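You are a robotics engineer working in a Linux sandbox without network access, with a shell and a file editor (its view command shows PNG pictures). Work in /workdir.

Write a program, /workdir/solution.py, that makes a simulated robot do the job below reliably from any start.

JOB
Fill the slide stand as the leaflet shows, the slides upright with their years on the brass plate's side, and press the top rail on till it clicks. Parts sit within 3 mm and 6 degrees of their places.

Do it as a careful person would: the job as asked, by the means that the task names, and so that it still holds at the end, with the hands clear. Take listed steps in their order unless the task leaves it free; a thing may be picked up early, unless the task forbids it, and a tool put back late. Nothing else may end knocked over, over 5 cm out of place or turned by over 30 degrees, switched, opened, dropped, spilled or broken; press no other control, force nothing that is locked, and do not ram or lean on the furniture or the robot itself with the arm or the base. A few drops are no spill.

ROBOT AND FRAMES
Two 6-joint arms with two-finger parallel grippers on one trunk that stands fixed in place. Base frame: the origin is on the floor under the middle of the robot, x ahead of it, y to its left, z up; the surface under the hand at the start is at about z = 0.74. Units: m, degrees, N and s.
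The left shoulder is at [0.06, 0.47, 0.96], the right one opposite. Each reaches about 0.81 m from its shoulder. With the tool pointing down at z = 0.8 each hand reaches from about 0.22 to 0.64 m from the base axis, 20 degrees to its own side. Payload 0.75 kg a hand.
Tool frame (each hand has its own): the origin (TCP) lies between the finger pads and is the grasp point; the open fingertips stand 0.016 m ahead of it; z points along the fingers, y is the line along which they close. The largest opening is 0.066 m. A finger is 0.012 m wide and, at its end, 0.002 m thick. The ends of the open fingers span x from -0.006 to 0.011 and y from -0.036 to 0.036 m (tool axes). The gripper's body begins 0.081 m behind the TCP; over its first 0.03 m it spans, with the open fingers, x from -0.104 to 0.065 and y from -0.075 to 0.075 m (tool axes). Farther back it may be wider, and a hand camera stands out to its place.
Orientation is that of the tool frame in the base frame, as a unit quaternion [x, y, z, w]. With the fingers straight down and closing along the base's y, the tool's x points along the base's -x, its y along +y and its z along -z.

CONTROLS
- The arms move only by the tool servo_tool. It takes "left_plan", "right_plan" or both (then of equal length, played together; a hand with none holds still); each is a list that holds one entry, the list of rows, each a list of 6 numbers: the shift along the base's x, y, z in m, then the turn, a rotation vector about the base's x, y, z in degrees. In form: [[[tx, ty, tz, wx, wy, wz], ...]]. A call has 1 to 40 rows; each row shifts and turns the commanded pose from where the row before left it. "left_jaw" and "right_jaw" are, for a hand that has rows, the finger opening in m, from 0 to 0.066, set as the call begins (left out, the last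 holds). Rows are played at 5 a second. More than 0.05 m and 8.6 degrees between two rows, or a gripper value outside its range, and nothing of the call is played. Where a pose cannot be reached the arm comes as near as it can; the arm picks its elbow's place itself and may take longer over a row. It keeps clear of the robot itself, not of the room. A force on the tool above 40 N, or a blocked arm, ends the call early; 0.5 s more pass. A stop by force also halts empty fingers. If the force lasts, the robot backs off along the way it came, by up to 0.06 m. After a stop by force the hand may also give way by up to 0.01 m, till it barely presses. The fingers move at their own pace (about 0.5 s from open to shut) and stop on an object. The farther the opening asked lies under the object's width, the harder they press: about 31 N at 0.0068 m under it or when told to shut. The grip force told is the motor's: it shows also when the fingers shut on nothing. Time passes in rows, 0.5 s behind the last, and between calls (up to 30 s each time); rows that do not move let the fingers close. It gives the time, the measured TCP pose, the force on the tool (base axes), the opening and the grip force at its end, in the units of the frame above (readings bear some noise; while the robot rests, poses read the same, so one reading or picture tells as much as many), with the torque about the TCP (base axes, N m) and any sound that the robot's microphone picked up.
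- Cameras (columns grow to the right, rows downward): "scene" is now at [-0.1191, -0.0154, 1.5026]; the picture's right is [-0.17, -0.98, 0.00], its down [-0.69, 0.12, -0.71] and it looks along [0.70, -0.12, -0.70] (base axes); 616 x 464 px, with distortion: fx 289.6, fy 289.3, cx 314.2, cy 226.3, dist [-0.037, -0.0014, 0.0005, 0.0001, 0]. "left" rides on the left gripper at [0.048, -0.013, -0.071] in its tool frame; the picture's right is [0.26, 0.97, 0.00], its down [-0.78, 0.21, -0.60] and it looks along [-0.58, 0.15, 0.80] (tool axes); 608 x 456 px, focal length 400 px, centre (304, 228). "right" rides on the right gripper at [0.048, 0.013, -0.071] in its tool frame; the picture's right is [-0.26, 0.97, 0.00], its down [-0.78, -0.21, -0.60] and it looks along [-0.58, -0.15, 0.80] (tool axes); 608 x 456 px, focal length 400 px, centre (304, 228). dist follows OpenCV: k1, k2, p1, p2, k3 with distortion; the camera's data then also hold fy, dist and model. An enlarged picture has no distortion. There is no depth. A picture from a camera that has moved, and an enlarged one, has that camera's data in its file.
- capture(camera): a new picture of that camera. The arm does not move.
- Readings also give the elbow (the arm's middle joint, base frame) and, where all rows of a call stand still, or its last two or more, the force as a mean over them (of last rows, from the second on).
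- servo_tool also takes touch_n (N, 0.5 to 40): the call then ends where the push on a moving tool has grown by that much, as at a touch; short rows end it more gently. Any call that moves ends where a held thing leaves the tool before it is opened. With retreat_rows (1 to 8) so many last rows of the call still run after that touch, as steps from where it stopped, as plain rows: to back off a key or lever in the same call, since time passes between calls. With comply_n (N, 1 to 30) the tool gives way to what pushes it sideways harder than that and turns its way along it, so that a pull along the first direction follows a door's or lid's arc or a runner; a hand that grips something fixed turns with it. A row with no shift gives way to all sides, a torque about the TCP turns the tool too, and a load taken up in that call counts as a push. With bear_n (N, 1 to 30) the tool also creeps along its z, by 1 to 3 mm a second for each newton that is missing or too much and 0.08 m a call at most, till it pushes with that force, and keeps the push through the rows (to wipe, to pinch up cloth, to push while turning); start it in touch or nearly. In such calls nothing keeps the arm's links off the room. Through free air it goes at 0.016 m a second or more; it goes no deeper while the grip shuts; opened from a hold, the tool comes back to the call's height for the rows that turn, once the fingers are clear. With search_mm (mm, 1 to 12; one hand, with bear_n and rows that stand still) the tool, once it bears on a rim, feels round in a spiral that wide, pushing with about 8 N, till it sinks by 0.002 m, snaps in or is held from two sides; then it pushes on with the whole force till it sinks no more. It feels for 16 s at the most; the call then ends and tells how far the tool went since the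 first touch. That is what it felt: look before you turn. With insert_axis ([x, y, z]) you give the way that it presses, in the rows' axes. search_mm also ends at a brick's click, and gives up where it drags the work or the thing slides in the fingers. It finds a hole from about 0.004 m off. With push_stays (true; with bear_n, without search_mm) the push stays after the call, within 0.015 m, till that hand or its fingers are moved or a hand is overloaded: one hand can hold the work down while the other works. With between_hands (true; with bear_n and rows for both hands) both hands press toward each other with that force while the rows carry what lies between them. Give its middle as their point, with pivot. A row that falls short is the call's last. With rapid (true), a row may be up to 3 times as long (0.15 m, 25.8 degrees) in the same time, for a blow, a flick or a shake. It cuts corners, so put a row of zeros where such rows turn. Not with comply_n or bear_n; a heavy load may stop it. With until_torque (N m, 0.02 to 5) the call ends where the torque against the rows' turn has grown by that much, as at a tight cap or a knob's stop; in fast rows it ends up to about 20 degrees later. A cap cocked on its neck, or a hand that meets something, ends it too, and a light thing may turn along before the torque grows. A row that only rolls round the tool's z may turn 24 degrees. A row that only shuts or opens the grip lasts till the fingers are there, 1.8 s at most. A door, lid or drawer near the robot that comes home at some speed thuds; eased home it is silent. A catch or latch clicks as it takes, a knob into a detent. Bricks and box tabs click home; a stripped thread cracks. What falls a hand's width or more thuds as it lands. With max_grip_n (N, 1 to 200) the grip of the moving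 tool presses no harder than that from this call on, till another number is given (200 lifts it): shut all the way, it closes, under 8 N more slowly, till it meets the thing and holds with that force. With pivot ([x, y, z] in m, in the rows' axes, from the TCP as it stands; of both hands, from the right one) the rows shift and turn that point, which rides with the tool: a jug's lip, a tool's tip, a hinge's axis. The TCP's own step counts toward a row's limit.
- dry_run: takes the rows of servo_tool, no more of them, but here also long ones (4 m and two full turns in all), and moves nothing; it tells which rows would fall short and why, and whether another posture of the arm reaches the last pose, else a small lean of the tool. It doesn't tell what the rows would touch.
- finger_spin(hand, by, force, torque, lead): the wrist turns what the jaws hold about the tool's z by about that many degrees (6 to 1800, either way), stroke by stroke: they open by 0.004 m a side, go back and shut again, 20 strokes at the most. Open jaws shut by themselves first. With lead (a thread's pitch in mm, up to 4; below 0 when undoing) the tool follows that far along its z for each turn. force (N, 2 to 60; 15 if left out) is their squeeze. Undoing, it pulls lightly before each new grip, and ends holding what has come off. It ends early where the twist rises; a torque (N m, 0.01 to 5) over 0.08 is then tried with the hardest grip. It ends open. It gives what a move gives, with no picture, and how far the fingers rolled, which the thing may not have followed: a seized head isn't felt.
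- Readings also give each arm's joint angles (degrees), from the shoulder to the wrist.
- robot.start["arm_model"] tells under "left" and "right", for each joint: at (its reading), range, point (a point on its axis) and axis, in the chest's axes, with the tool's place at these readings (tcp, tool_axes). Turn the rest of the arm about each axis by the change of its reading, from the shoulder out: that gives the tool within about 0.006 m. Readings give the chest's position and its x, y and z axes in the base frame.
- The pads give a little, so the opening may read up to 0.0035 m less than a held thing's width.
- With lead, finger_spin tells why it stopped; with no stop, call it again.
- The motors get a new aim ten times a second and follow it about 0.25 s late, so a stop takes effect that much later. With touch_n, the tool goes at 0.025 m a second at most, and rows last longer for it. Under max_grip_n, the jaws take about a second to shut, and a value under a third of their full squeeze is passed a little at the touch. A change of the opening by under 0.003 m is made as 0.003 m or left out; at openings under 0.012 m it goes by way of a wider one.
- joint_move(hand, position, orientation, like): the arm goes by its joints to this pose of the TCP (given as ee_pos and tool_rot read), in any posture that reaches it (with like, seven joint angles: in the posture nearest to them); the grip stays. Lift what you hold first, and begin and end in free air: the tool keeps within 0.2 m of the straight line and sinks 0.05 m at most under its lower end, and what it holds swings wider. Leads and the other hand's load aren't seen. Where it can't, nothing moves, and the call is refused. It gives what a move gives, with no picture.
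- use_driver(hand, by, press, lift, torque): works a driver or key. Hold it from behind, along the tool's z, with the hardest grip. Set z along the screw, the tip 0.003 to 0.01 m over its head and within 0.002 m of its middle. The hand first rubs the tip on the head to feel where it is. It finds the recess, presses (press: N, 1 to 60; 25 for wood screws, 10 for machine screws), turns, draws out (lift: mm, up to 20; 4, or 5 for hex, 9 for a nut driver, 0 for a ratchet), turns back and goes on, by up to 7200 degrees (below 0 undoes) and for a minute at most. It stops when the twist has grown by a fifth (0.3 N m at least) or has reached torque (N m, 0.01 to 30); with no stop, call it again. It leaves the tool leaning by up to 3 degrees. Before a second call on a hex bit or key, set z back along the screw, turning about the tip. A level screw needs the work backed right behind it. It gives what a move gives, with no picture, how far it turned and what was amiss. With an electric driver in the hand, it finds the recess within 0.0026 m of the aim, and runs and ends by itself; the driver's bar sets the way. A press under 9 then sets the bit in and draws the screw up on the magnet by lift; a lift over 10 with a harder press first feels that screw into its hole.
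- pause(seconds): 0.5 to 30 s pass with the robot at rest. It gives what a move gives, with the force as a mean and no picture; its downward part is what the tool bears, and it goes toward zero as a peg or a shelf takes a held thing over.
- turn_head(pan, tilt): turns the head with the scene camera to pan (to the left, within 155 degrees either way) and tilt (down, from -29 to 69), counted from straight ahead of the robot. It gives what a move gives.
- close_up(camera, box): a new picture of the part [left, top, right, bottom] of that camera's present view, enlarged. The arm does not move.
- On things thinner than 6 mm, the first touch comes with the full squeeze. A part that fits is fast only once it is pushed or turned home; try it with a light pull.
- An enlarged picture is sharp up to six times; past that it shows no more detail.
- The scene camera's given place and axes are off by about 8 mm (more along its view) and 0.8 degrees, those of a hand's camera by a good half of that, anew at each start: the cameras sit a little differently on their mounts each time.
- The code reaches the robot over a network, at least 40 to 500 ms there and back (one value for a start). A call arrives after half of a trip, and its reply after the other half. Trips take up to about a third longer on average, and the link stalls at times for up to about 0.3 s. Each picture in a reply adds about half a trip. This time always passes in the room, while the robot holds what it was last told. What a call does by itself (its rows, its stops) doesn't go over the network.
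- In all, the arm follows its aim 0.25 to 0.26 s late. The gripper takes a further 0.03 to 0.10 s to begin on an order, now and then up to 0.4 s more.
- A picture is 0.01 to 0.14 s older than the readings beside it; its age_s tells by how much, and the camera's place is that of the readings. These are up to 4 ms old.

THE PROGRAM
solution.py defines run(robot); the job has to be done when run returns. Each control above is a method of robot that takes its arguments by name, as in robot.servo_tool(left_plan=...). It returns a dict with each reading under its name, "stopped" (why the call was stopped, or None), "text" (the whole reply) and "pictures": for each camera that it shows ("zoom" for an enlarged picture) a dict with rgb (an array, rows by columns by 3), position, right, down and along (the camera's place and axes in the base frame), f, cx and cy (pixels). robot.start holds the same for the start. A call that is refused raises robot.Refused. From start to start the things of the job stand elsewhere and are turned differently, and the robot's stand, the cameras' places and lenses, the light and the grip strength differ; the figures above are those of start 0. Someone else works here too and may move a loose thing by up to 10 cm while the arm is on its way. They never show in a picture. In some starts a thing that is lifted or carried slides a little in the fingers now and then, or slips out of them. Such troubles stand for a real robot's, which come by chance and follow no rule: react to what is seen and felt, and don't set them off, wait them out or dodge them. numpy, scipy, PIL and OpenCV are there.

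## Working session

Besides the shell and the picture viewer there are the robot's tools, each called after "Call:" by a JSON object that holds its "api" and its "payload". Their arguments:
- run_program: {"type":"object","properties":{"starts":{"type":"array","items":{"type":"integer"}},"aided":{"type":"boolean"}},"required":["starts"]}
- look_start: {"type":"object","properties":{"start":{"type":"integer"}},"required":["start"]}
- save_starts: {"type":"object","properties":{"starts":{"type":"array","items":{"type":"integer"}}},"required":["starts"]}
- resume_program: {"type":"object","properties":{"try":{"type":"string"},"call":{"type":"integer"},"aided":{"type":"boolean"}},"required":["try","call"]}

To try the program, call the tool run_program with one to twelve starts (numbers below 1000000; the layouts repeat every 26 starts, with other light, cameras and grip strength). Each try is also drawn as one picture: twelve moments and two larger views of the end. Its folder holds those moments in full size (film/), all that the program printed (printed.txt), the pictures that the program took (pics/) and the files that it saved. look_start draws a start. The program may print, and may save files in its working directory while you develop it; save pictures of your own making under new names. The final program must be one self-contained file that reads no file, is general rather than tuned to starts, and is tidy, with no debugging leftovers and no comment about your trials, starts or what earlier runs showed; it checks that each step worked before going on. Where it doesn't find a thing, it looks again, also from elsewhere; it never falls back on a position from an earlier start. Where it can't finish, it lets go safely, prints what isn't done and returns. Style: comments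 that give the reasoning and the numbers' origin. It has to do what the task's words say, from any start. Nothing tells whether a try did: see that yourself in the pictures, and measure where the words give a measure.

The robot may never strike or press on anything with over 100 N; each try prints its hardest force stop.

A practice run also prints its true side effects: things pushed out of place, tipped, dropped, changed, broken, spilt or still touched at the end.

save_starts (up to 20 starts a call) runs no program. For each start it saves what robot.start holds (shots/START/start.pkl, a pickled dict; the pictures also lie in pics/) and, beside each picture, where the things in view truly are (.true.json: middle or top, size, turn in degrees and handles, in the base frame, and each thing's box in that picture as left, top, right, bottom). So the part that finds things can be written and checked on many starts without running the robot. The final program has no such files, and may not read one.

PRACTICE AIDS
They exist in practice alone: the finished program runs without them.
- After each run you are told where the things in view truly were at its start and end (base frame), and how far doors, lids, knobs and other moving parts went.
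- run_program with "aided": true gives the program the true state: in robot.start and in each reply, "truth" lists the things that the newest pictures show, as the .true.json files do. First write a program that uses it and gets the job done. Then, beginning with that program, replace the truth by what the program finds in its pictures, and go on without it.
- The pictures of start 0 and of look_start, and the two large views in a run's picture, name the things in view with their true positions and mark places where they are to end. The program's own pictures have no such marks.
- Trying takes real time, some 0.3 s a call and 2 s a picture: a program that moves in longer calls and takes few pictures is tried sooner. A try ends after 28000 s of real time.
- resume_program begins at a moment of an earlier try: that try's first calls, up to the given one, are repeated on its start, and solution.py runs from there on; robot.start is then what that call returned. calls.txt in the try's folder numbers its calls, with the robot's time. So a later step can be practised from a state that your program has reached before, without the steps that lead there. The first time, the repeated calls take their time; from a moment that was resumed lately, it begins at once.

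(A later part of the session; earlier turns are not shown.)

```bash
cd /workdir; wc -l src/*.py dev/*.py; cat src/a_geom.py src/b_vis.py
```

```text
   168 src/a_geom.py
   304 src/b_vis.py
   359 src/c_arm.py
   138 src/d_plan.py
   205 src/e_scene.py
   697 src/f_job.py
    84 dev/aid.py
     4 dev/build.py
    10 dev/colours.py
    18 dev/dv.py
    30 dev/e1.py
    13 dev/e10.py
    13 dev/e11.py
    24 dev/e12.py
    17 dev/e13.py
    18 dev/e14.py
    10 dev/e15.py
    37 dev/e2.py
    41 dev/e3.py
    18 dev/e4.py
    23 dev/e5.py
    15 dev/e6.py
    14 dev/e7.py
     9 dev/e8.py
    18 dev/e9.py
     4 dev/ed.py
    33 dev/fd2.py
    66 dev/fitdims.py
    50 dev/fitfinger.py
    33 dev/kin0.py
    15 dev/layouts.py
    11 dev/ov.py
     9 dev/ov2.py
    26 dev/p.py
     4 dev/rd.py
    22 dev/rp.py
    25 dev/sheet.py
    65 dev/sim.py
     9 dev/slips.py
    49 dev/sv.py
    18 dev/t1.py
    17 dev/t11.py
     9 dev/t12.py
    10 dev/t13.py
    28 dev/t14.py
    12 dev/t15.py
    23 dev/t16.py
    28 dev/t17.py
    10 dev/t18.py
    23 dev/t19.py
    11 dev/t2.py
     4 dev/t20.py
    26 dev/t21.py
    21 dev/t22.py
    24 dev/t23.py
    12 dev/t24.py
     9 dev/t25.py
    12 dev/t26.py
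    14 dev/t27.py
    11 dev/t28.py
     9 dev/t29.py
    41 dev/t3.py
     7 dev/t30.py
    15 dev/t31.py
    15 dev/t32.py
    11 dev/t33.py
    16 dev/t34.py
    24 dev/t35.py
    12 dev/t36.py
    13 dev/t4.py
    29 dev/t5.py
    16 dev/t6.py
    10 dev/t7.py
    16 dev/t8.py
    10 dev/tx.py
   127 dev/vis0.py
    61 dev/xlib.py
  3462 total
import itertools
import re
from contextlib import suppress
from functools import partial

import cv2
import numpy as np
from scipy.ndimage import uniform_filter1d
from scipy.optimize import linear_sum_assignment
from scipy.sparse import coo_matrix
from scipy.sparse.csgraph import dijkstra
from scipy.spatial import ConvexHull
from scipy.spatial.transform import Rotation

# --------------------------------------------------------------------------------------
# Poses (4 x 4 matrices, metres)
# --------------------------------------------------------------------------------------
inv = np.linalg.inv
norm = np.linalg.norm
UP = np.array([0.0, 0.0, 1.0])
DOWN = np.diag([-1.0, 1.0, -1.0])       # tool axes with the fingers straight down


def pose(R=np.eye(3), p=(0, 0, 0)):
    T = np.eye(4)
    T[:3, :3], T[:3, 3] = R, p
    return T


def shift(x=0.0, y=0.0, z=0.0):
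    return pose(p=(x, y, z))


def turn(axis, degrees):
    c, s = np.cos(np.radians(degrees)), np.sin(np.radians(degrees))
    i, j = {"x": (1, 2), "y": (2, 0), "z": (0, 1)}[axis]
    T = np.eye(4)
    T[i, i], T[i, j], T[j, i], T[j, j] = c, -s, s, c
    return T


def carry(T, points):
    return np.asarray(points) @ T[:3, :3].T + T[:3, 3]


def gap(A, B):
    """The shift (m) and turn (rad), in base axes, that take pose B to pose A."""
    return np.r_[A[:3, 3] - B[:3, 3], Rotation.from_matrix(A[:3, :3] @ B[:3, :3].T).as_rotvec()]


def nudge(T, d):
    """Pose T shifted by d[:3] and turned about its own origin by d[3:], in base axes."""
    return pose(Rotation.from_rotvec(d[3:]).as_matrix() @ T[:3, :3], T[:3, 3] + d[:3])


def yaw_of(T):
    return np.degrees(np.arctan2(T[..., 1, 0], T[..., 0, 0]))


def lean_of(T):
    return np.degrees(np.arccos(np.clip(T[2, 2], -1, 1)))


def wrap(degrees):
    return (degrees + 180) % 360 - 180


def on_table(x, y, yaw):
    """The pose of something that lies on the table; arrays give an array of poses."""
    x, y, yaw = np.broadcast_arrays(x, y, np.radians(yaw))
    T = np.tile(shift(z=TABLE), x.shape + (1, 1))
    T[..., 0, 0], T[..., 0, 1], T[..., 0, 3] = np.cos(yaw), -np.sin(yaw), x
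    T[..., 1, 0], T[..., 1, 1], T[..., 1, 3] = np.sin(yaw), np.cos(yaw), y
    return T


def flattened(T):
    return on_table(T[0, 3], T[1, 3], yaw_of(T))


def spread(mm, degrees):
    """Six standard deviations (m, rad) from one or three each in mm and in degrees."""
    return np.r_[np.ones(3) * mm / 1000, np.ones(3) * np.radians(degrees)]


# --------------------------------------------------------------------------------------
# The things, as unions of convex parts. Sizes were measured in enlarged pictures.
# --------------------------------------------------------------------------------------
TABLE = 0.74
BASE_TOP = 0.0217       # stand: top of the wooden base; origin under its middle, x along the
POST_TOP = 0.132        # row of posts, the brass plate on the -y side
PITCH = 0.0592          # from post to post
SIDE = 0.05             # slide: a square 3 mm thick; origin in its middle, the year on -y
RAIL_TOP = 0.019        # rail: 200 x 21 mm, origin under its middle, open side down
RAIL_SKIRT = 0.0065     # so far the rail comes down over the posts; the last 2 mm take a push


class Part:
    """A convex solid with its faces (planes) and edges (two corners, two faces)."""

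    def __init__(self, corners, stuff):
        self.corners, self.stuff = np.array(corners, float), stuff
        hull = ConvexHull(self.corners)
        planes, face = [], []
        for eq in hull.equations:
            same = [i for i, q in enumerate(planes) if np.abs(eq - q).max() < 1e-6]
            face.append(same[0] if same else len(planes))
            if not same:
                planes.append(eq)
        self.planes = np.array(planes)
        self.edges = np.array([[*np.delete(tri, k), face[i], face[near[k]]]
                               for i, (tri, near) in enumerate(zip(hull.simplices, hull.neighbors))
                               for k in range(3) if near[k] > i and face[near[k]] != face[i]])

    def hit(self, origin, rays):
        """How many ray lengths it is to the part, per ray (inf for a miss)."""
        slope = rays @ self.planes[:, :3].T
        slope[np.abs(slope) < 1e-12] = 1e-12
        t = -(self.planes[:, :3] @ origin + self.planes[:, 3]) / slope
        enter = np.where(slope < 0, t, -np.inf).max(1)
        leave = np.where(slope > 0, t, np.inf).min(1)
        return np.where((enter < leave) & (leave > 0), enter, np.inf)


def block(x, y, z, stuff, radius=0.0):
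    """A box of half sizes x and y between the heights z; bevels stand in for rounded edges."""
    cuts = radius * 0.586 * (1 - np.eye(3)) if radius else [(0, 0, 0)]
    y = y if isinstance(y, tuple) else (-y, y)
    return Part([(sx * (x - c[0]), Y - sy * c[1], Z - sz * c[2]) for sx in (-1, 1)
                 for sy, Y in zip((-1, 1), y) for sz, Z in zip((-1, 1), z) for c in cuts], stuff)


def stand_parts():
    parts = [block(0.12, 0.0448, (0.001, BASE_TOP), "wood", 0.0032)]
    for x in PITCH * np.array([-1.5, -0.5, 0.5, 1.5]):
        # An H in section: two cheeks 4 mm apart that flare to 8.4 mm, and a tapered web.
        cheek = [(0.002, BASE_TOP), (0.006, BASE_TOP), (0.006, POST_TOP), (0.0042, POST_TOP),
                 (0.002, POST_TOP - 0.0057)]
        web = [(0.0039, BASE_TOP), (0.0039, POST_TOP - 0.004), (0.0018, POST_TOP)]
        for s in (-1, 1):
            parts.append(Part([(x + a, s * y, z) for a in (-0.0069, 0.0069) for y, z in cheek], "black"))
        parts.append(Part([(x + s * w, y, z) for s in (-1, 1) for y in (-0.002, 0.002) for w, z in web], "black"))
    return parts


def finger_parts(opening):
    """The two fingers in the tool frame: wedges from the tip to 64 mm behind the TCP."""
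    tip = np.array([(x, y, 0.0168) for x in (-0.0018, 0.0082) for y in (0.0, 0.0017)])
    mid = np.array([(x, y, -0.02) for x in (-0.0148, 0.01555) for y in (0.0035, 0.0179)])
    wedge = np.vstack([tip, tip + 2.2 * (mid - tip)]) + [0, opening / 2, 0]
    return [Part(wedge * [1, s, 1], "finger") for s in (-1, 1)]


def slide_parts(colour):
    """The frame, and on each face the 35 x 23 mm picture, whose rim shows on any background."""
    return [block(SIDE / 2, 0.0015, (-SIDE / 2, SIDE / 2), colour)] + [
        block(0.0174, y, (-0.0113, 0.0114), "not " + colour) for y in ((-0.0016, -0.0015), (0.0015, 0.0016))]


STAND = stand_parts()
RAIL = [block(0.1, 0.0103, (RAIL_SKIRT, RAIL_TOP), "black", 0.0012), block(0.1, 0.0103, (0, RAIL_SKIRT), "black")]
FALLEN_RAIL = [block(0.1, 0.0097, (0, 0.02), "black")]      # on any face, to within half a millimetre
CAP = shift(z=POST_TOP - RAIL_SKIRT)    # the rail's place on the stand
HOLDER = [block(0.072, y, (0.008, 0.018), "wood") for y in ((-0.06, -0.037), (-0.033, 0.033), (0.037, 0.06))]
HOLDER.append(block(0.072, 0.06, (0, 0.008), "wood"))
SEATS = [shift(x, y, 0.008 + SIDE / 2) for x, y in ((-0.038, -0.035), (0.038, -0.035), (0, 0.035))]
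COLOURS = ("red", "yellow", "blue", "green", "white", "purple")
SLIDE = {c: slide_parts(c) for c in COLOURS}


class Thing:
    """Something on the table or in a hand, and where it is believed to be."""

    def __init__(self, name, parts, T, bulk=()):
        self.name, self.parts, self.T = name, parts, T
        self.bulk = bulk        # boxes to keep the hands out of: half length, half width, height


# --------------------------------------------------------------------------------------
# Seeing: the outline of a model is laid over the picture and pulled onto its edges
# --------------------------------------------------------------------------------------
# Hue of each frame as (log R/G, log B/G) against the white table, from enlarged pictures.
HUE = {"red": (0.95, -0.15), "yellow": (0.22, -1.35), "blue": (-0.35, 0.5),
       "green": (-0.5, -0.45), "purple": (0.32, 0.55), "white": (0.0, 0.0)}
WOOD_HUES = ((0.22, -0.36), (0.5, -0.42))       # the holders and the stand's base


def colour_cast(rgb):
    """The camera's hue for white, from a picture whose brighter half is mostly table."""
    log = np.log(rgb.reshape(-1, 3)[::7] + 6.0)
    light = log.mean(1)
    bright = log[light >= np.percentile(light, 60)]
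    return np.median(bright - bright[:, 1:2], axis=0)


class View:
    """One picture, without distortion, and the pose T of its camera."""

    def __init__(self, picture, cast, T=None):
        rgb, self.f = picture["rgb"], picture["f"]
        self.centre = np.array([picture["cx"], picture["cy"]]) - 0.5    # in array indices
        if picture.get("dist") is not None:
            K = np.array([[self.f, 0, picture["cx"]], [0, picture["fy"], picture["cy"]], [0, 0, 1]])
            square = K.copy()
            square[1, 1] = self.f
            rgb = cv2.undistort(rgb, K, np.asarray(picture["dist"], float), None, square)
        self.T = camera_pose(picture) if T is None else T
        self.size = np.array(rgb.shape[1::-1])
        self.rgb = cv2.GaussianBlur(rgb.astype(np.float32), (0, 0), 0.7)
        log = np.log(cv2.GaussianBlur(self.rgb, (0, 0), 0.7) + 6) - cast.astype(np.float32)
        self.light = log.mean(2)
        self.hue = log[..., [0, 2]] - log[..., 1:2]
        self.free = np.ones(rgb.shape[:2], np.uint8)                    # 0 where hidden
        self.likeness_of, self.edges_of = {}, {}

    def project(self, points):
        c = carry(inv(self.T), points)
        return c[..., :2] / np.maximum(c[..., 2:], 1e-3) * self.f + self.centre

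    def rays(self, pixels):
        flat = (np.asarray(pixels, float) - self.centre) / self.f
        return np.concatenate([flat, np.ones_like(flat[..., :1])], -1) @ self.T[:3, :3].T

    def hide(self, thing, margin=4):
        """Rules out the pixels that a thing in front of all others covers."""
        for part in thing.parts:
            hull = cv2.convexHull(self.project(carry(thing.T, part.corners)).clip(-9e3, 9e3).astype(np.int32))
            cv2.fillConvexPoly(self.free, hull, 0)
            cv2.polylines(self.free, [hull], True, 0, 2 * margin)
        self.edges_of = {}

    def at(self, image, pixels):
        """The image's values at pixels (any shape, ending in column, row)."""
        p = np.asarray(pixels, np.float32).reshape(len(pixels), -1, 2)
        out = cv2.remap(image, p[..., 0], p[..., 1], cv2.INTER_LINEAR, borderMode=cv2.BORDER_REPLICATE)
        return out.reshape(np.shape(pixels)[:-1] + image.shape[2:])

    def shows(self, pixels):
        inside = ((pixels > 3) & (pixels < self.size - 4)).all(-1)
        p = np.where(inside[..., None], pixels, 0).round().astype(int)
        return inside & (self.free[p[..., 1], p[..., 0]] > 0)

    def likeness(self, stuff):
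        """An image that is higher on that stuff than around it, by 1 or more at a clear edge."""
        if stuff not in self.likeness_of:
            if stuff in ("black", "finger"):
                image = -self.light / 0.35 - norm(self.hue, axis=2) / 0.4
            elif stuff.startswith("not "):
                image = -self.likeness(stuff[4:])
            elif stuff == "wood":
                image = (self.hue[..., 0] - self.hue[..., 1]) / 0.25
            else:
                hue = np.float32(HUE[stuff])
                image = -np.minimum(norm(self.hue - hue, axis=2), max(0.7, norm(hue))) / 0.25
                if stuff == "white":
                    image = image + self.light / 0.7
            self.likeness_of[stuff] = image.astype(np.float32)
        return self.likeness_of[stuff]

    def edge_map(self, stuff, direction):
        """At a third of the size: how much each place speaks for (up to 0.65) or against
        (-0.35) an outline of that stuff which faces in one of 16 directions; 0 if hidden."""
        if (stuff, direction) not in self.edges_of:
            w, h = self.size // 3
            small = cv2.resize(self.likeness(stuff)[:3 * h, :3 * w], (w, h), interpolation=cv2.INTER_AREA)
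            gx, gy = (cv2.Sobel(small, -1, a, 1 - a) / 4 for a in (1, 0))
            steep = np.hypot(gx, gy) + 1e-6
            angle = direction * np.pi / 8
            facing = np.clip(-(gx * np.cos(angle) + gy * np.sin(angle)) / steep, 0, 1).astype(np.float32)
            free = cv2.erode(self.free, np.ones((5, 5)))[1:3 * h:3, 1:3 * w:3]
            votes = cv2.GaussianBlur(cv2.dilate(np.minimum(steep, 1) * facing ** 8 * free, None), (3, 3), 0)
            self.edges_of[stuff, direction] = np.pad((votes - 0.35) * free, 2 * SEARCH).astype(np.float32)
        return self.edges_of[stuff, direction]


SEARCH = 45     # thirds of pixels: 7 degrees and 15 mm at 0.15 m make some 130 pixels at worst


def camera_pose(picture):
    axes = np.array([picture["right"], picture["down"], picture["along"]], float).T
    return pose(Rotation.from_matrix(axes).as_matrix(), picture["position"])


def first_hit(view, things, rays):
    """Per ray from the camera: how many ray lengths to the first part, and that part's stuff."""
    best, stuff = np.full(len(rays), np.inf), np.full(len(rays), "", "U10")
    for thing in things:
        back = inv(thing.T)
        origin, local = carry(back, view.T[:3, 3]), rays @ back[:3, :3].T
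        for part in thing.parts:
            t = part.hit(origin, local)
            stuff[t < best] = part.stuff
            best = np.minimum(best, t)
    return best, stuff


def outline(view, things, others=(), step=5.0, border=0):
    """Points on the visible outline of things, every few pixels: their places, the picture
    directions that lead out of the thing there, and their stuff."""
    places, normals, stuffs = [np.zeros((0, 3))], [np.zeros((0, 2))], []
    for thing in things:
        to_camera = inv(view.T) @ thing.T
        eye = inv(to_camera)[:3, 3]
        for part in thing.parts:
            facing = part.planes[:, :3] @ eye + part.planes[:, 3]
            front, corners = facing > 0, carry(to_camera, part.corners)
            # Seen at a glancing angle, the stand's varnished side mirrors the table and has no clear rim.
            glancing = front & (facing < 0.2 * norm(eye)) & (part.planes[:, 2] ** 2 < 0.01) & (part is STAND[0])
            for a, b, f, g in part.edges[front[part.edges[:, 2]] != front[part.edges[:, 3]]]:
                A, B = sorted((corners[a], corners[b]), key=lambda c: c[2])
                if B[2] < 0.031 or glancing[f] or glancing[g]:
                    continue
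                if A[2] < 0.03:
                    A = A + (B - A) * (0.03 - A[2]) / (B[2] - A[2])
                run = (B[:2] / B[2] - A[:2] / A[2]) * view.f
                # Only the rail's short ends tell where it is; its long edges must not outvote them.
                spacing = step * (np.clip(norm(B - A) / 0.04, 0.35, 3.5) if thing.name == "rail" else 1)
                n = min(int(norm(run) / spacing + 0.3), 400)
                if n:
                    s = (np.arange(n)[:, None] + 0.5) / n
                    places.append(A + (B - A) * s * A[2] / (s * A[2] + (1 - s) * B[2]))
                    across = np.cross(A, B)
                    out = -np.sign(across @ corners.mean(0)) * across[:2] / norm(across[:2])
                    normals.append(np.tile(out, (n, 1)))
                    stuffs += [part.stuff] * n
    places, normals, stuffs = carry(view.T, np.vstack(places)), np.vstack(normals), np.array(stuffs, "U10")
    pixels = view.project(places)
    keep = ((pixels > -border) & (pixels < view.size + border)).all(1)
    places, normals, stuffs, pixels = places[keep], normals[keep], stuffs[keep], pixels[keep]
    scene, rays = [*things, *others], places - view.T[:3, 3]
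    keep = first_hit(view, scene, rays)[0] > 1 - 0.0005 / norm(rays, axis=1)
    for beside in (1, 3):       # black on black, or wood on wood, makes no edge
        keep &= first_hit(view, scene, view.rays(pixels + beside * normals))[1] != stuffs
    return places[keep], normals[keep], stuffs[keep]


def edge_offsets(view, pixels, normals, stuffs, reach):
    """How many pixels along its normal the best edge lies from each point (nan for none)."""
    s = np.arange(-reach - 2, reach + 2.1, 0.5)
    line = pixels[:, None] + s[:, None] * normals[:, None]
    along = normals[:, None, ::-1] * [1.5, -1.5]
    colour = sum(view.at(view.rgb, line + k * along) for k in (-1, 0, 1)) / 3
    step = norm(colour[:, 4:] - colour[:, :-4], axis=2)
    drop = np.zeros_like(step)
    for stuff in set(stuffs):
        like = view.at(view.likeness(stuff), line[stuffs == stuff])
        drop[stuffs == stuff] = like[:, :-4] - like[:, 4:]
    drop[stuffs == "white"] = np.maximum(drop[stuffs == "white"], 0.2)      # may be darker than the table
    s, line = s[2:-2], line[:, 2:-2]
    merit = np.minimum(drop, 1.5) * np.exp(-0.5 * (s / reach) ** 2) * (step > 6) * (drop > 0.12) * view.shows(line)
    merit[:, 1:-1] *= (step[:, 1:-1] >= step[:, 2:]) & (step[:, 1:-1] >= step[:, :-2])
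    k = merit[:, 1:-1].argmax(1) + 1
    a, b, c = (step[np.arange(len(k)), k + i] for i in (-1, 0, 1))
    offset = s[k] + 0.25 * (a - c) / np.minimum(a - 2 * b + c, -1e-6)       # top of the parabola
    return np.where(merit[np.arange(len(k)), k] > 0, offset, np.nan)


class Fit:
    """A rigid motion that brings things onto their edges in one or more views. The motion is
    reckoned in `frame`, where `sigma` says how far each of its six parts is expected to go."""

    def __init__(self, views, things, others, frame, sigma, start=np.zeros(6)):
        self.views, self.things, self.others = views, things, others
        self.frame, self.sigma, self.d = frame, sigma, np.array(start)
        self.points = self.agree = 0

    @property
    def motion(self):
        return self.frame @ nudge(np.eye(4), self.d) @ inv(self.frame)

    @property
    def share(self):
        return self.agree / max(self.points, 1)

    @property
    def support(self):
        return self.agree - 0.4 * self.points

    @property
    def score(self):
        return self.support - 1.5 * np.sum((self.d / self.sigma) ** 2)

    def good(self, share=0.5, points=30):
        return self.share >= share and self.agree >= points

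    def refine(self, reaches=(6, 4, 3, 2, 2)):
        for reach in reaches:
            moved = [Thing(t.name, t.parts, self.motion @ t.T) for t in self.things]
            rows, offsets, self.points = [np.zeros((0, 6))], [np.zeros(0)], 0
            for view in self.views:
                places, normals, stuffs = outline(view, moved, self.others)
                pixels = view.project(places)
                shown = view.shows(pixels)
                if shown.any():
                    places, normals, pixels = places[shown], normals[shown], pixels[shown]
                    offsets.append(edge_offsets(view, pixels, normals, stuffs[shown], reach))
                    # pixels along the normal per metre of shift, and per radian of turn
                    depth = carry(inv(view.T), places)[:, 2:]
                    pull = np.c_[normals * view.f, -np.sum(normals * (pixels - view.centre), 1)] / depth
                    pull = pull @ view.T[:3, :3].T @ self.frame[:3, :3]
                    rows.append(np.c_[pull, np.cross(carry(inv(self.frame), places) - self.d[:3], pull)])
                    self.points += len(places)
            J, r = np.vstack(rows), np.concatenate(offsets)
            J, r = J[np.isfinite(r)], r[np.isfinite(r)]
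            step, stiff = np.zeros(6), self.sigma ** -2.0
            for width in (reach, reach / 2, reach / 3, reach / 4):      # stray edges count less and less
                weight = 1 / (1 + ((r - J @ step) / width) ** 2) ** 2 / (reach / 2) ** 2
                step = np.linalg.solve(J.T @ (J * weight[:, None]) + np.diag(stiff), J.T @ (weight * r) - stiff * self.d)
            self.d = gap(nudge(nudge(np.eye(4), self.d), step), np.eye(4))
            self.agree = int(np.sum(np.abs(r - J @ step) < 1.0))
        return self


def fit_near(views, things, others, frame, sigma):
    return Fit(views, things, others, frame, sigma).refine()


def fit_wide(view, things, others, frame, sigma, guesses=60):
    """Like fit_near, for things that may be far from where they are expected: outlines for
    many likely motions are slid over the picture, and the best matches are refined."""
    tried = [Fit([view], things, others, frame, sigma)]
    places, normals, stuffs = outline(view, things, others, step=7.0, border=60)
    if len(places) > 5:
        pick = np.linspace(0, len(places) - 1, min(len(places), 170)).astype(int)
        places, normals, stuffs = places[pick], normals[pick], stuffs[pick]
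        maps = [view.edge_map(s, int(round(np.arctan2(n[1], n[0]) * 8 / np.pi)) % 16) for s, n in zip(stuffs, normals)]
        near = view.shows(view.project(places))
        middle = places[near if near.sum() > 5 else slice(None)].mean(0)

        def seen(d, points):
            return view.project(carry(frame @ nudge(np.eye(4), d) @ inv(frame), points))

        # The likeliest motion for a given shift of the middle in the picture.
        J = np.array([seen(1e-4 * e, middle) - seen(np.zeros(6), middle) for e in np.eye(6)]).T * 1e4
        scatter = inv(J * sigma ** 2 @ J.T + np.eye(2))
        explain = (J * sigma ** 2).T @ scatter
        slid = 3.0 * (np.indices((2 * SEARCH + 1,) * 2)[::-1].transpose(1, 2, 0) - SEARCH)
        unlikely = np.einsum("yxi,ij,yxj->yx", slid, scatter, slid)
        limit = np.array(maps[0].shape[::-1]) - 2 * SEARCH - 1
        rng, found = np.random.default_rng(0), []
        for k in range(guesses):
            # Later guesses stay close to the best ones so far.
            around = sorted(found, key=lambda f: -f[0])[k % 4][1] if k >= guesses // 2 else np.zeros(6)
            d = rng.normal(size=6) * sigma * (0 if k == 0 else 0.5 if k >= guesses // 2 else 1)
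            d = around + d - explain @ (J @ d)
            cells = ((seen(d, places) - 1) / 3).round().astype(int) + SEARCH
            votes = -0.7 * np.einsum("yxi,ij,yxj->yx", slid + J @ d, scatter, slid + J @ d) if k else -0.7 * unlikely
            for image, (x, y) in zip(maps, cells):
                if 0 <= x <= limit[0] and 0 <= y <= limit[1]:
                    votes = votes + image[y:y + 2 * SEARCH + 1, x:x + 2 * SEARCH + 1]
            best = np.unravel_index(votes.argmax(), votes.shape)
            found.append((votes[best], d + explain @ slid[best]))
        for _, d in sorted(found, key=lambda f: -f[0]):
            if len(tried) < 5 and all(np.abs(seen(d, places) - seen(t.d, places)).max() > 9 for t in tried[1:]):
                tried.append(Fit([view], things, others, frame, sigma, d))
    return max((fit.refine((10, 7, 4, 3)) for fit in tried), key=lambda fit: fit.score).refine((3, 2, 2))


def slid_along(fit, bar):
    """The long edges of a bar fit anywhere along its length, and almost as well nearer to a camera
    or farther from it. Each of these ways is tried for a better fit of the ends."""
    for way in [bar[:3, 0]] + [bar[:3, 3] - view.T[:3, 3] for view in fit.views]:
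        step = np.r_[fit.frame[:3, :3].T @ way / norm(way), 0, 0, 0]
        fit = max([fit] + [Fit(fit.views, fit.things, fit.others, fit.frame, fit.sigma, fit.d + step * s).refine((6, 4, 3, 2, 2))
                           for s in (-0.016, -0.008, 0, 0.008, 0.016)], key=lambda f: f.score)
    return fit


def fit_either(view, things, others, frame, near, far):
    """The near fit if it is convincing, else the better of it and the wide one."""
    fit = fit_near([view], things, others, frame, near)
    return fit if fit.good(0.78) else max(fit, fit_wide(view, things, others, frame, far), key=lambda f: f.score)
```

```bash
cd /workdir; cat src/c_arm.py src/d_plan.py
```

```text
# --------------------------------------------------------------------------------------
# The arms
# --------------------------------------------------------------------------------------
SHOULDER = {"left": np.array([0.06, 0.47, 0.96]), "right": np.array([0.06, -0.47, 0.96])}
UPPER_ARM, FOREARM, HAND = 0.3058, 0.3, 0.2     # from the arm model in robot.start
UPPER_ARM_BEND = 11.2                           # degrees; the elbow stands ahead of the upper arm
STRETCH = 0.6                                   # shoulder to wrist, with the arm all but straight
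# The joints' ranges; the wrist stays 15 degrees bent, as it would flip over when straight.
LIMITS = np.array([[-170, -90, 0, -100, 15, -175], [170, 70, 160, 100, 126, 175]])
STIFFNESS = np.array([150, 280, 250, 50, 150, 10])      # N m per radian, from pushes against a stop
# Where the open fingers and the gripper's body stand out farthest, in the tool frame.
HAND_TIPS = np.array([(0, -0.055, -0.02, 1), (0, 0.055, -0.02, 1), (-0.104, 0, -0.081, 1), (0.065, 0, -0.081, 1),
                      (0, -0.075, -0.081, 1), (0, 0.075, -0.081, 1)])
OPEN = 0.066
CLEAR = 0.965       # TCP height at which a hanging slide passes the posts (0.872) with 4 cm to spare


class Trouble(Exception):
    """A step did not work out; the text says how."""


class Dropped(Trouble):
    def __init__(self, thing):
        super().__init__(f"the {thing.name} slipped out of the fingers")
        self.thing = thing


def posture(side, T):
    """Shoulder-to-wrist distance and the six joint angles (elbow up) for tool poses."""
    wrist = T[..., :3, 3] - HAND * T[..., :3, 2] - SHOULDER[side]
    stretch, (x, y, z) = norm(wrist, axis=-1), np.moveaxis(wrist, -1, 0)
    waist, slope = np.arctan2(y, x), np.arctan2(np.hypot(x, y), z)
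    upper, fore = (np.arccos(np.clip((a * a + stretch ** 2 - b * b) / (2 * a * stretch), -1, 1))
                   for a, b in ((UPPER_ARM, FOREARM), (FOREARM, UPPER_ARM)))
    shoulder, pitch = slope - upper - np.radians(UPPER_ARM_BEND), slope + fore
    along = np.stack([np.cos(waist) * np.sin(pitch), np.sin(waist) * np.sin(pitch), np.cos(pitch)], -1)
    across = np.stack([-np.sin(waist), np.cos(waist), 0 * waist], -1)
    M = np.stack([np.cross(across, along), across, along], -2) @ T[..., :3, :3]     # tool in forearm axes
    return stretch, np.degrees([waist, shoulder, pitch - shoulder, np.arctan2(M[..., 1, 2], M[..., 0, 2]),
                                np.arccos(np.clip(M[..., 2, 2], -1, 1)), np.arctan2(M[..., 2, 1], -M[..., 2, 0])])


def tool_pose(side, q):
    """The tool pose for six joint angles."""
    return (shift(*SHOULDER[side]) @ turn("z", q[0]) @ turn("y", q[1] + UPPER_ARM_BEND) @ shift(z=UPPER_ARM)
            @ turn("y", q[2] - UPPER_ARM_BEND) @ shift(z=FOREARM)
            @ turn("z", q[3]) @ turn("y", q[4]) @ turn("z", q[5]) @ shift(z=HAND))


def slack(side, T):
    """How far (m) a pose is inside the arm's range; a degree counts as 3 mm. The straighter the
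    wrist, the farther its two rolling joints must go to turn the tool by a degree."""
    stretch, q = posture(side, T)
    degrees = np.minimum(q.T - LIMITS[0], LIMITS[1] - q.T).T
    degrees[[3, 5]] *= np.sin(np.radians(q[4]))
    # As dry runs show, the robot keeps the wrist 0.14 m ahead of its middle, and the hand off
    # its platform, which ends at x = 0.195 and z = 0.82 with the margin.
    x, z = (T[..., axis, :] @ HAND_TIPS.T for axis in (0, 2))
    trunk = np.minimum(T[..., 0, 3] - HAND * T[..., 0, 2] - 0.14, np.maximum(x - 0.195, z - 0.82).min(-1))
    return np.min([STRETCH - stretch, 0.003 * degrees.min(0), trunk], axis=0)


def joints(side, T):
    """The joint angles for T, or for a pose near it that is within the arm's range."""
    wrist = T[:3, 3] - HAND * T[:3, 2] - SHOULDER[side]
    excess = max(1 - np.sqrt((STRETCH - 0.008) ** 2 - wrist[2] ** 2) / norm(wrist[:2]), 0)
    return np.clip(posture(side, shift(*-excess * wrist[:2]) @ T)[1], LIMITS[0] + 1, LIMITS[1] - 1)


def route(side, A, B, step, degrees=7.5):
    """Poses along the straight way from A to B; the wrist rolls the way round that is open."""
    axis = np.cross(A[:3, 2], B[:3, 2])
    tilt = axis * np.arctan2(norm(axis), A[:3, 2] @ B[:3, 2]) / max(norm(axis), 1e-9)
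    roll = yaw_of(inv(nudge(A, np.r_[0, 0, 0, tilt])) @ B)
    roll += 360 * round((posture(side, B)[1][5] - posture(side, A)[1][5] - roll) / 360)
    d = np.r_[B[:3, 3] - A[:3, 3], tilt]
    n = int(np.ceil(max(norm(d[:3]) / step, np.hypot(np.degrees(norm(tilt)), roll) / degrees, 0.1)))
    return [nudge(A, d * s) @ turn("z", roll * s) for s in np.arange(1, n + 1) / n]


def at_height(T, z):
    return shift(z=z - T[2, 3]) @ T


def swing(side, A, B):
    """Poses from A to B by even steps of the joints, which unlike the straight way never leave
    the arm's range. None is lower than both ends."""
    a, b, d = joints(side, A), joints(side, B), gap(B, A)
    n = int(max(norm(d[:3]) / 0.038, np.degrees(norm(d[3:])) / 7.5, np.abs(b - a).max() / 8)) + 1
    poses = [tool_pose(side, q) for q in np.linspace(a, b, n + 1)[1:]]
    return [at_height(T, max(T[2, 3], min(A[2, 3], B[2, 3]))) for T in poses]


class Link:
    """The robot and its newest readings."""

    def __init__(self, robot):
        self.robot, self.now, self.clicks = robot, robot.start, 0

    def call(self, control, **arguments):
        reply = getattr(self.robot, control)(**arguments)
        if "left_ee_pos" in reply:
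            self.now = reply
        self.clicks += bool(re.search("heard:.*(snap|click)", reply["text"]))
        return reply


class Arm:
    """One arm. Three poses of its tool are kept apart: the commanded one, the one the motors
    read (joint friction lies between the two), and the true one, which only the camera shows.
    All targets given to the methods are true poses."""

    def __init__(self, link, side):
        self.link, self.side = link, side
        self.sense = np.zeros(6)                            # which way each joint last moved
        self.resume()
        self.errors = []                                    # (reading, true pose less reading)
        self.worst_error = 0.04                             # the head's 25 mm and its own 15 mm
        self.load = self.held = self.span = None            # what it carries, its pose in the hand, its width
        self.source = None                                  # where the hand took it
        picture = link.now["pictures"][side]
        self.mount = inv(self.read) @ camera_pose(picture)
        self.cast = colour_cast(picture["rgb"])
        self.home = pose(DOWN, (0.28, 0.44 * np.sign(SHOULDER[side][1]), 1.06))

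    def reading(self, name):
        return self.link.now[f"{self.side}_{name}"]

    @property
    def read(self):
        return pose(Rotation.from_quat(self.reading("tool_rot")).as_matrix(), self.reading("ee_pos"))

    def error(self, T):
        """True pose less reading near T, from the looks taken so far: near and recent ones
        count most. Unseen errors are taken to be zero."""
        total, weights = np.zeros(6), 1e-5
        for age, (where, error) in enumerate(reversed(self.errors)):
            d = gap(T, nudge(where, error))
            weight = 0.7 ** min(age, 6) / (0.03 + norm(d[:3]) / 0.05 + norm(d[3:]) / 0.4) ** 3
            total, weights = total + weight * error, weights + weight
        return total / weights

    @property
    def true(self):
        if self.errors and np.array_equal(self.errors[-1][0], self.read):
            return nudge(*self.errors[-1])
        return nudge(self.read, self.error(nudge(self.read, self.error(self.read))))

    def learn(self, true):
        self.errors = [e for e in self.errors if not np.array_equal(e[0], self.read)]
        self.errors.append((self.read, gap(true, self.read)))

    def to_reading(self, T):
        return nudge(T, -self.error(T))

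    def slack(self, T):
        """As slack(), for true poses that lie close together."""
        error = self.error(np.reshape(T, (-1, 4, 4))[0])
        read = np.array(T)
        read[..., :3, :3] = Rotation.from_rotvec(-error[3:]).as_matrix() @ read[..., :3, :3]
        read[..., :3, 3] -= error[:3]
        return slack(self.side, read)

    def lead(self, q):
        """The command at which the joints come to rest at q. Each stops short on the side it
        came from; the shoulder's friction and sag grow with the arm's reach. (Degrees, measured
        by stepping the joints to and fro.)"""
        reach = UPPER_ARM * np.sin(np.radians(q[1] + UPPER_ARM_BEND)) + FOREARM * np.sin(np.radians(q[1] + q[2]))
        friction = np.array([0.1, 0.15 + 1.35 * reach, 0.45, 0.18, 0.25, 0.1])
        return tool_pose(self.side, q + friction * self.sense + [0, 1.3 - 3.7 * reach, 0.15, 0, -0.9, 0])

    def play(self, readings, jaw=None, touching=False, **options):
        """Leads the tool through these poses, as they are to be read; without any it holds still.
        A stop that was not asked for is trouble."""
        rows, q = [], posture(self.side, self.aim)[1]
        for k, T in enumerate(readings):
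            before, q = q, joints(self.side, T)
            self.sense = np.clip(self.sense + (q - before) / 0.1, -1, 1)
            # A first row takes up the friction, so that all joints set off together.
            for command in [self.lead(before)] * (k == 0) + [self.lead(q)]:
                d = gap(command, self.command)
                n = int(max(norm(d[:3]) / 0.049, np.degrees(norm(d[3:])) / 8.5)) + 1
                rows += [[*(d[:3] / n).tolist(), *np.degrees(d[3:] / n).tolist()]] * n
                self.command = command
        if jaw is not None:
            options[self.side + "_jaw"] = float(jaw)
        rows = rows or [[0.0] * 6] * 3
        for first in range(0, len(rows), 40):
            reply = self.link.call("servo_tool", **{self.side + "_plan": [rows[first:first + 40]]}, **options)
            if self.load and self.reading("width") < self.span - 0.003:
                lost, self.load = self.load, None
                self.resume()
                raise Dropped(lost)
            if reply["stopped"]:
                self.resume()
                if "touch_n" in options:
                    return reply
                raise Trouble(f"the {self.side} arm was stopped: {reply['stopped']}")
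            if "out of reach" in reply["text"]:     # the robot has then cut the command short
                self.resume()
                if norm(gap(self.read, tool_pose(self.side, q)) / spread(25, 10)) > 1:
                    raise Trouble(f"the {self.side} arm fell short of its aim")
                return reply
        if touching:
            self.aim = readings[-1] if readings else self.aim
        elif readings:      # a third of each miss is noise, which must not be chased
            self.aim = self.read
            self.command = nudge(self.command, 0.7 * gap(self.lead(posture(self.side, self.aim)[1]), self.command))
        return reply

    def resume(self):
        """Takes the command to be where the tool stands."""
        self.aim = self.read
        self.command = self.lead(posture(self.side, self.aim)[1])

    def grip(self, jaw, **options):
        self.play([], jaw, **options)
        return self.reading("width")

    def carry_off(self, thing):
        self.load, self.held, self.span = thing, inv(self.true) @ thing.T, self.reading("width")
        self.source = self.true

    def bringing(self, target):
        """The tool pose that brings the load to the target. A tilt of about a degree is left as it
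        is: the wrist's backlash would swallow the turn and shift the tool instead."""
        load = self.true @ self.held
        d = gap(target, load)
        d[3:5] *= norm(d[3:5]) > np.radians(1.1)
        return nudge(load, d) @ inv(self.held)

    def glide(self, *targets, step=0.035, **options):
        poses = [self.aim]
        for T in targets:
            poses += route(self.side, poses[-1], self.to_reading(T), step)
        return self.play(poses[1:], **options)

    def move_by(self, x=0.0, y=0.0, z=0.0, step=0.01, **options):
        return self.play(route(self.side, self.aim, shift(x, y, z) @ self.aim, step), **options)

    def travel(self, *targets, **options):
        """Up to the clear height, across by way of the targets, and down to the last."""
        targets = [self.to_reading(T) for T in targets]
        above = [at_height(T, max(T[2, 3], CLEAR)) for T in (self.aim, *targets)]
        across = [T for A, B in zip(above, above[1:]) for T in swing(self.side, A, B)]
        self.play(route(self.side, self.aim, above[0], 0.035) + across
                  + route(self.side, above[-1], targets[-1], 0.035), **options)

    def relax(self):
        """Brings the command to where the tool stands, so that it neither pushes nor pulls."""
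        self.aim, self.sense = self.read, np.zeros(6)
        self.play([self.aim], touching=True)

    def give(self):
        """The joints are springs: so far must the command be moved for the tool to lift with 1 N
        and to do nothing else. (A command that is merely higher also pulls sideways.)"""
        q = posture(self.side, self.read)[1]
        J = np.array([gap(tool_pose(self.side, q + e), self.read) for e in 0.1 * np.eye(6)]).T / np.radians(0.1)
        return J @ (J[2] / STIFFNESS)

    def press(self, is_done):
        """Pushes straight down, harder and harder till is_done(), and lets up again."""
        start, give, trim = self.read, self.give(), np.zeros(6)
        for force in range(4, 37, 3):
            if is_done() or self.reading("force")[2] > 33:      # the robot stops at 40 N
                break
            self.play(route(self.side, self.aim, nudge(start, trim - force * give), 0.004), touching=True)
            trim[:2] -= gap(self.read, start)[:2]
            trace("press", force, gap(self.read, start), self.reading("force"))
        self.play(route(self.side, self.aim, at_height(start, self.read[2, 3]), 0.008), touching=True)
        return is_done()

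    def park(self):
        if norm(self.read[:3, 3] - self.home[:3, 3]) > 0.04:
            try:
                self.travel(self.home)
            except Trouble:
                # The robot may find a way of its own: up first, and the next time home.
                T = self.home if self.read[2, 3] > CLEAR - 0.03 else at_height(self.read, CLEAR)
                self.link.call("joint_move", hand=self.side, position=T[:3, 3].tolist(), like=list(self.reading("joint angles")),
                               orientation=Rotation.from_matrix(T[:3, :3]).as_quat().tolist())
                self.resume()
                raise

    def settle(self, target, within=0.001, **options):
        """Moves slowly to the target, and again while the reading is off it."""
        wanted = self.to_reading(target)
        for _ in range(3):
            self.play(route(self.side, self.aim, wanted, 0.012), **options)
            miss = gap(wanted, self.read)
            if norm(miss[:2]) < within and abs(miss[2]) < 2 * within:
                break
        return miss

    def feel_down(self):
        """Lowers the hand in small steps till it meets something. Friction alone can leave the
        hand behind or raise the force, but not both."""
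        forces = []
        for _ in range(13):
            self.move_by(z=-0.004, step=0.004, touching=True)
            forces.append(self.reading("force")[2])
            behind, rise = self.read[2, 3] - self.aim[2, 3], forces[-1] - forces[0]
            if behind > 0.002 and rise > 9 or behind > 0.004 and rise > 4 or behind > 0.011:
                return
        raise Trouble("the table is not felt")

    def feel_table(self):
        """Touches the table with a fingertip, which tells the hand's true height."""
        self.feel_down()
        height = min(carry(self.true, part.corners)[:, 2].min() for part in finger_parts(self.reading("width"))) - TABLE
        trace("felt", float(1e3 * height))
        if height > 0.014:      # the camera tells the height to 10 mm
            raise Trouble("the hand meets something above the table")
        self.learn(shift(z=-height) @ self.true)

    def fingers(self, tool):
        return Thing("fingers", finger_parts(self.reading("width")), tool)

    def look(self):
        picture = self.link.call("capture", camera=self.side)["pictures"][self.side]
        view = View(picture, self.cast, self.true @ self.mount)
        view.hide(self.fingers(self.true))
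        return view

    def find_mount(self):
        """The camera sits up to 12 mm off its given place; the fingers' outline shows where."""
        view = self.look()
        view.T, view.free[:] = self.mount, 1
        fingers, sigma = [self.fingers(np.eye(4))], spread([4, 4, 7], 0.25)
        fits = [fit_wide(view, fingers, [], self.mount, sigma)]
        fits += [Fit([view], fingers, [], self.mount, sigma, [0, 0, z, 0, 0, 0]).refine((30, 20, 10, 6, 3, 2))
                 for z in (-0.012, 0, 0.012)]
        fit = max(fits, key=lambda f: f.score)
        if fit.good(0.7):
            self.mount = inv(fit.motion) @ self.mount
        return fit.good(0.7)

    def locate(self, view, things, others=(), mm=7.0, degrees=3.0):
        """Fits the things in the hand camera's view and learns from that where the hand truly
        is. Returns the fit, or None if the things are not where they should be."""
        tool, bar = self.true, things[0].name == "rail"
        # A plain bar shows neither its roll nor its distance well. Roll and height are therefore
        # held nearly fixed; the height is read to 4 mm, while the head places things to 11 mm.
        frame, free = pose(things[0].T[:3, :3], tool[:3, 3]), np.array([1, 1, 0.4, 0.1, 1, 1]) if bar else 1
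        fit = fit_either(view, things, others, frame, free * spread(mm, degrees), free * spread([11, 11, 5], 3))
        if bar:
            fit = slid_along(fit, things[0].T)
        trace("locate", view, fit)
        true = inv(fit.motion) @ tool
        if not fit.good(0.4 if things[0].parts is FALLEN_RAIL else 0.5, 20 if bar else 30):
            return None
        if norm(gap(true, self.read)[:3]) > self.worst_error:
            self.worst_error += 0.005       # most likely the things have moved, but not every time
            return None
        self.learn(true)
        view.T = self.true @ self.mount
        return fit


# --------------------------------------------------------------------------------------
# Grips (the tool's pose in the frame of the thing), and ways across the table
# --------------------------------------------------------------------------------------
STAND_BULK = [(0.12, 0.045, BASE_TOP), (0.1, 0.011, POST_TOP + RAIL_TOP - RAIL_SKIRT)]
RAIL_BULK = [(0.1, 0.011, RAIL_TOP)]
HOLDER_BULK = [(0.072, 0.06, 0.018), (0.064, 0.037, 0.008 + SIDE)]      # the wood, and the slides in it
# The underside of the gripper's body, as the task gives it.
BODY = np.array([(x, y, -0.081) for x in np.linspace(-0.104, 0.065, 7) for y in np.linspace(-0.075, 0.075, 7)])
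# The free table top: its front edge is at x = 0.19, and the leaflet stands behind x = 0.75.
ROOM = np.array([[0.2, -0.52], [0.74, 0.52]])


def slide_grip(tilt):
    """A slide is taken by its side edges, with the camera on the year's side: from there it
    sees both the slide and the posts. The grip is 29 mm deep, which leaves 21 mm to go into the
    grooves. Tilting towards the camera's side adds reach."""
    return shift(z=0.002) @ turn("x", tilt) @ turn("z", 90) @ pose(DOWN) @ shift(-0.003, 0, -0.011)


def top_grip(x, z, spin, tilt, roll=0):
    """A grip from above with the pads' middle at (x, 0, z). At spin 0 and 180 the jaws close
    across the thing; tilt turns about the line of closing, roll turns that line out of level."""
    return (shift(x, 0, z) @ turn("x", roll) @ turn("z", spin) @ pose(DOWN) @ turn("y", tilt)
            @ shift(-0.003, 0, -0.011))


def top_grips(xs, z, spins, tilts, rolls=(0,)):
    """Grips with their drawbacks: upright ones near the middle guide a thing best."""
    return [(top_grip(x, z + abs(roll) / 3000, spin, tilt, roll), abs(x) / 0.03 + abs(tilt) / 25 + abs(roll) / 4)
            for x, spin, tilt, roll in itertools.product(xs, spins, tilts, rolls)]


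TILTS = (0, -15, 15, -30, 30, -45, 45)
POST_GRIPS = top_grips(PITCH * np.array([-1.5, -0.5, 0.5, 1.5]), POST_TOP - 0.022, (0, 180), TILTS)
BARE_POST_GRIPS = top_grips(PITCH * np.array([-1.5, -0.5, 0.5, 1.5]), POST_TOP - 0.022, (0, 90, 180, 270), TILTS)
RAIL_GRIPS = top_grips((0, -0.04, 0.04, -0.08, 0.08), 0.012, (0, 180), TILTS, (0, -16, 16))
CAPPING_GRIPS = top_grips((0, -0.015, 0.015), 0.0075, (0, 180), (0, -10, 10, -20, 20, -30, 30))
CAPPED_GRIPS = [(CAP @ G, cost) for G, cost in top_grips((0, -0.04, 0.04, -0.085, 0.085), 0.009, (0, 180), TILTS)]


def clearance(T, points, things):
    """How far points of the tool keep from things, for tool poses T."""
    points, least = points @ np.swapaxes(T[..., :3, :3], -1, -2) + T[..., None, :3, 3], np.inf
    for thing in things:
        local = carry(inv(thing.T), points)
        local[..., :2] = np.abs(local[..., :2])
        for box in thing.bulk:
            least = np.minimum(least, (local - box).max(-1).min(-1))
    return least


def body_clearance(T, things):
    """How far the gripper's body keeps from the table and from things."""
    return np.minimum((T[..., 2, :3] @ BODY.T).min(-1) + T[..., 2, 3] - TABLE, clearance(T, BODY, things))


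def hand_clearance(T, other):
    """The gap between two hands, each taken as a ball round its fingers and one round its body."""
    balls = (((0, 0, -0.02, 1), 0.045), ((-0.02, 0, -0.11, 1), 0.115))
    return np.min([norm(T @ a - other @ b, axis=-1) - r - s for a, r in balls for b, s in balls], axis=0)


def finger_clearance(T, opening, things):
    corners = np.array([part.corners for part in finger_parts(opening)])
    points = [corners[:, :4] + s * (corners[:, 4:] - corners[:, :4]) for s in np.linspace(0, 1, 6)]
    return clearance(T, np.reshape(points, (-1, 3)), things)


class Floor:
    """All the ways in which one thing can lie on the table, in steps of 15 mm and 7.5 degrees,
    and the cheapest way to slide it to each of them."""

    def __init__(self, thing, obstacles, grips, arms):
        self.x, self.y = (p + 0.015 * np.arange(*np.round((ends - p) / 0.015)) for p, ends in zip(thing.T[:2, 3], ROOM.T))
        self.yaw = yaw_of(thing.T) + 7.5 * np.arange(48)
        self.places = np.stack(np.meshgrid(self.x, self.y, self.yaw, indexing="ij"), -1)
        room = self.room(thing, obstacles)
        in_reach = False
        for wrist in np.unique(np.round([carry(G, [0, 0, -HAND]) for G, _ in grips], 2), axis=0):
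            x, y, z = self.where(wrist)
            for sx, sy, sz in (SHOULDER[arm.side] for arm in arms):
                in_reach = in_reach | ((x - sx) ** 2 + (y - sy) ** 2 < 0.585 ** 2 - (z - sz) ** 2)
        index = np.arange(room.size).reshape(room.shape)
        start = index[np.abs(self.x - thing.T[0, 3]).argmin(), np.abs(self.y - thing.T[1, 3]).argmin(), 0]
        passable = (room > 0.001) & in_reach | (index == start)
        passable[[0, -1]] = passable[:, [0, -1]] = False
        # A step costs its length, times a toll that grows steeply near other things.
        toll, edges = 1 + (0.02 / (room.ravel() + 0.001)) ** 2, []
        for step in list(itertools.product((-1, 0, 1), repeat=3))[:13]:
            both = passable & np.roll(passable, step, (0, 1, 2))
            a, b = index[both], np.roll(index, step, (0, 1, 2))[both]
            edges.append((norm(np.multiply(step, [0.015, 0.015, 0.011])) * (toll[a] + toll[b]) / 2, a, b))
        cost, a, b = map(np.concatenate, zip(*edges))
        graph = coo_matrix((cost, (a, b)), shape=(index.size,) * 2)
        self.cost, self.previous = dijkstra(graph, False, start, return_predecessors=True)

    def where(self, point):
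        """x, y and z of a point of the thing, as arrays that broadcast over all places."""
        x, y, z = (on_table(0, 0, self.yaw)[:, :3] @ [*point, 1]).T
        return self.x[:, None, None] + x, self.y[:, None] + y, z

    def room(self, thing, obstacles, pixel=0.002):
        """Per place, the gap between the thing's rim and the obstacles or the table's rim."""
        free = np.zeros(((ROOM[1] - ROOM[0]) / pixel).astype(int)[::-1], np.uint8)
        free[1:-1, 1:-1] = 1
        for other in obstacles:
            corners = carry(other.T, np.array([(1, 1, 0), (1, -1, 0), (-1, -1, 0), (-1, 1, 0)]) * other.bulk[0])
            cv2.fillConvexPoly(free, ((corners[:, :2] - ROOM[0]) / pixel).round().astype(np.int32), 0)
        distance = cv2.distanceTransform(free, cv2.DIST_L2, 5).T * pixel
        (a, b, _), room = thing.bulk[0], np.inf
        for x, y in itertools.product(np.linspace(-a, a, 17), np.linspace(-b, b, 2 + int(b / 0.009))):
            if abs(x) == a or abs(y) == b:
                cells = zip(self.where((x, y, 0)), ROOM[0], distance.shape)
                room = np.minimum(room, distance[tuple(((p - low) / pixel).round().astype(int).clip(0, n - 1) for p, low, n in cells)])
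        return room

    def way(self, penalty):
        """The poses on the way to the place where cost and penalty are least, or None. The
        penalty is a function of poses; the cheapest places are asked first."""
        places = self.places.reshape(-1, 3)
        order = np.argsort(self.cost)[:np.isfinite(self.cost).sum()]
        least, nodes = np.inf, None
        for first in range(0, len(order), 1500):
            batch = order[first:first + 1500]
            if self.cost[batch[0]] < least:
                total = self.cost[batch] + penalty(on_table(*places[batch].T))
                if total.min() < least:
                    least, nodes = total.min(), [batch[total.argmin()]]
        if nodes is None:
            return None
        while self.previous[nodes[-1]] >= 0:
            nodes.append(self.previous[nodes[-1]])
        places = places[nodes[::-1]]
        places[:, 2] = np.degrees(np.unwrap(np.radians(places[:, 2])))
        places[1:-1] = uniform_filter1d(places, 3, axis=0)[1:-1]
        return on_table(*places.T)
```

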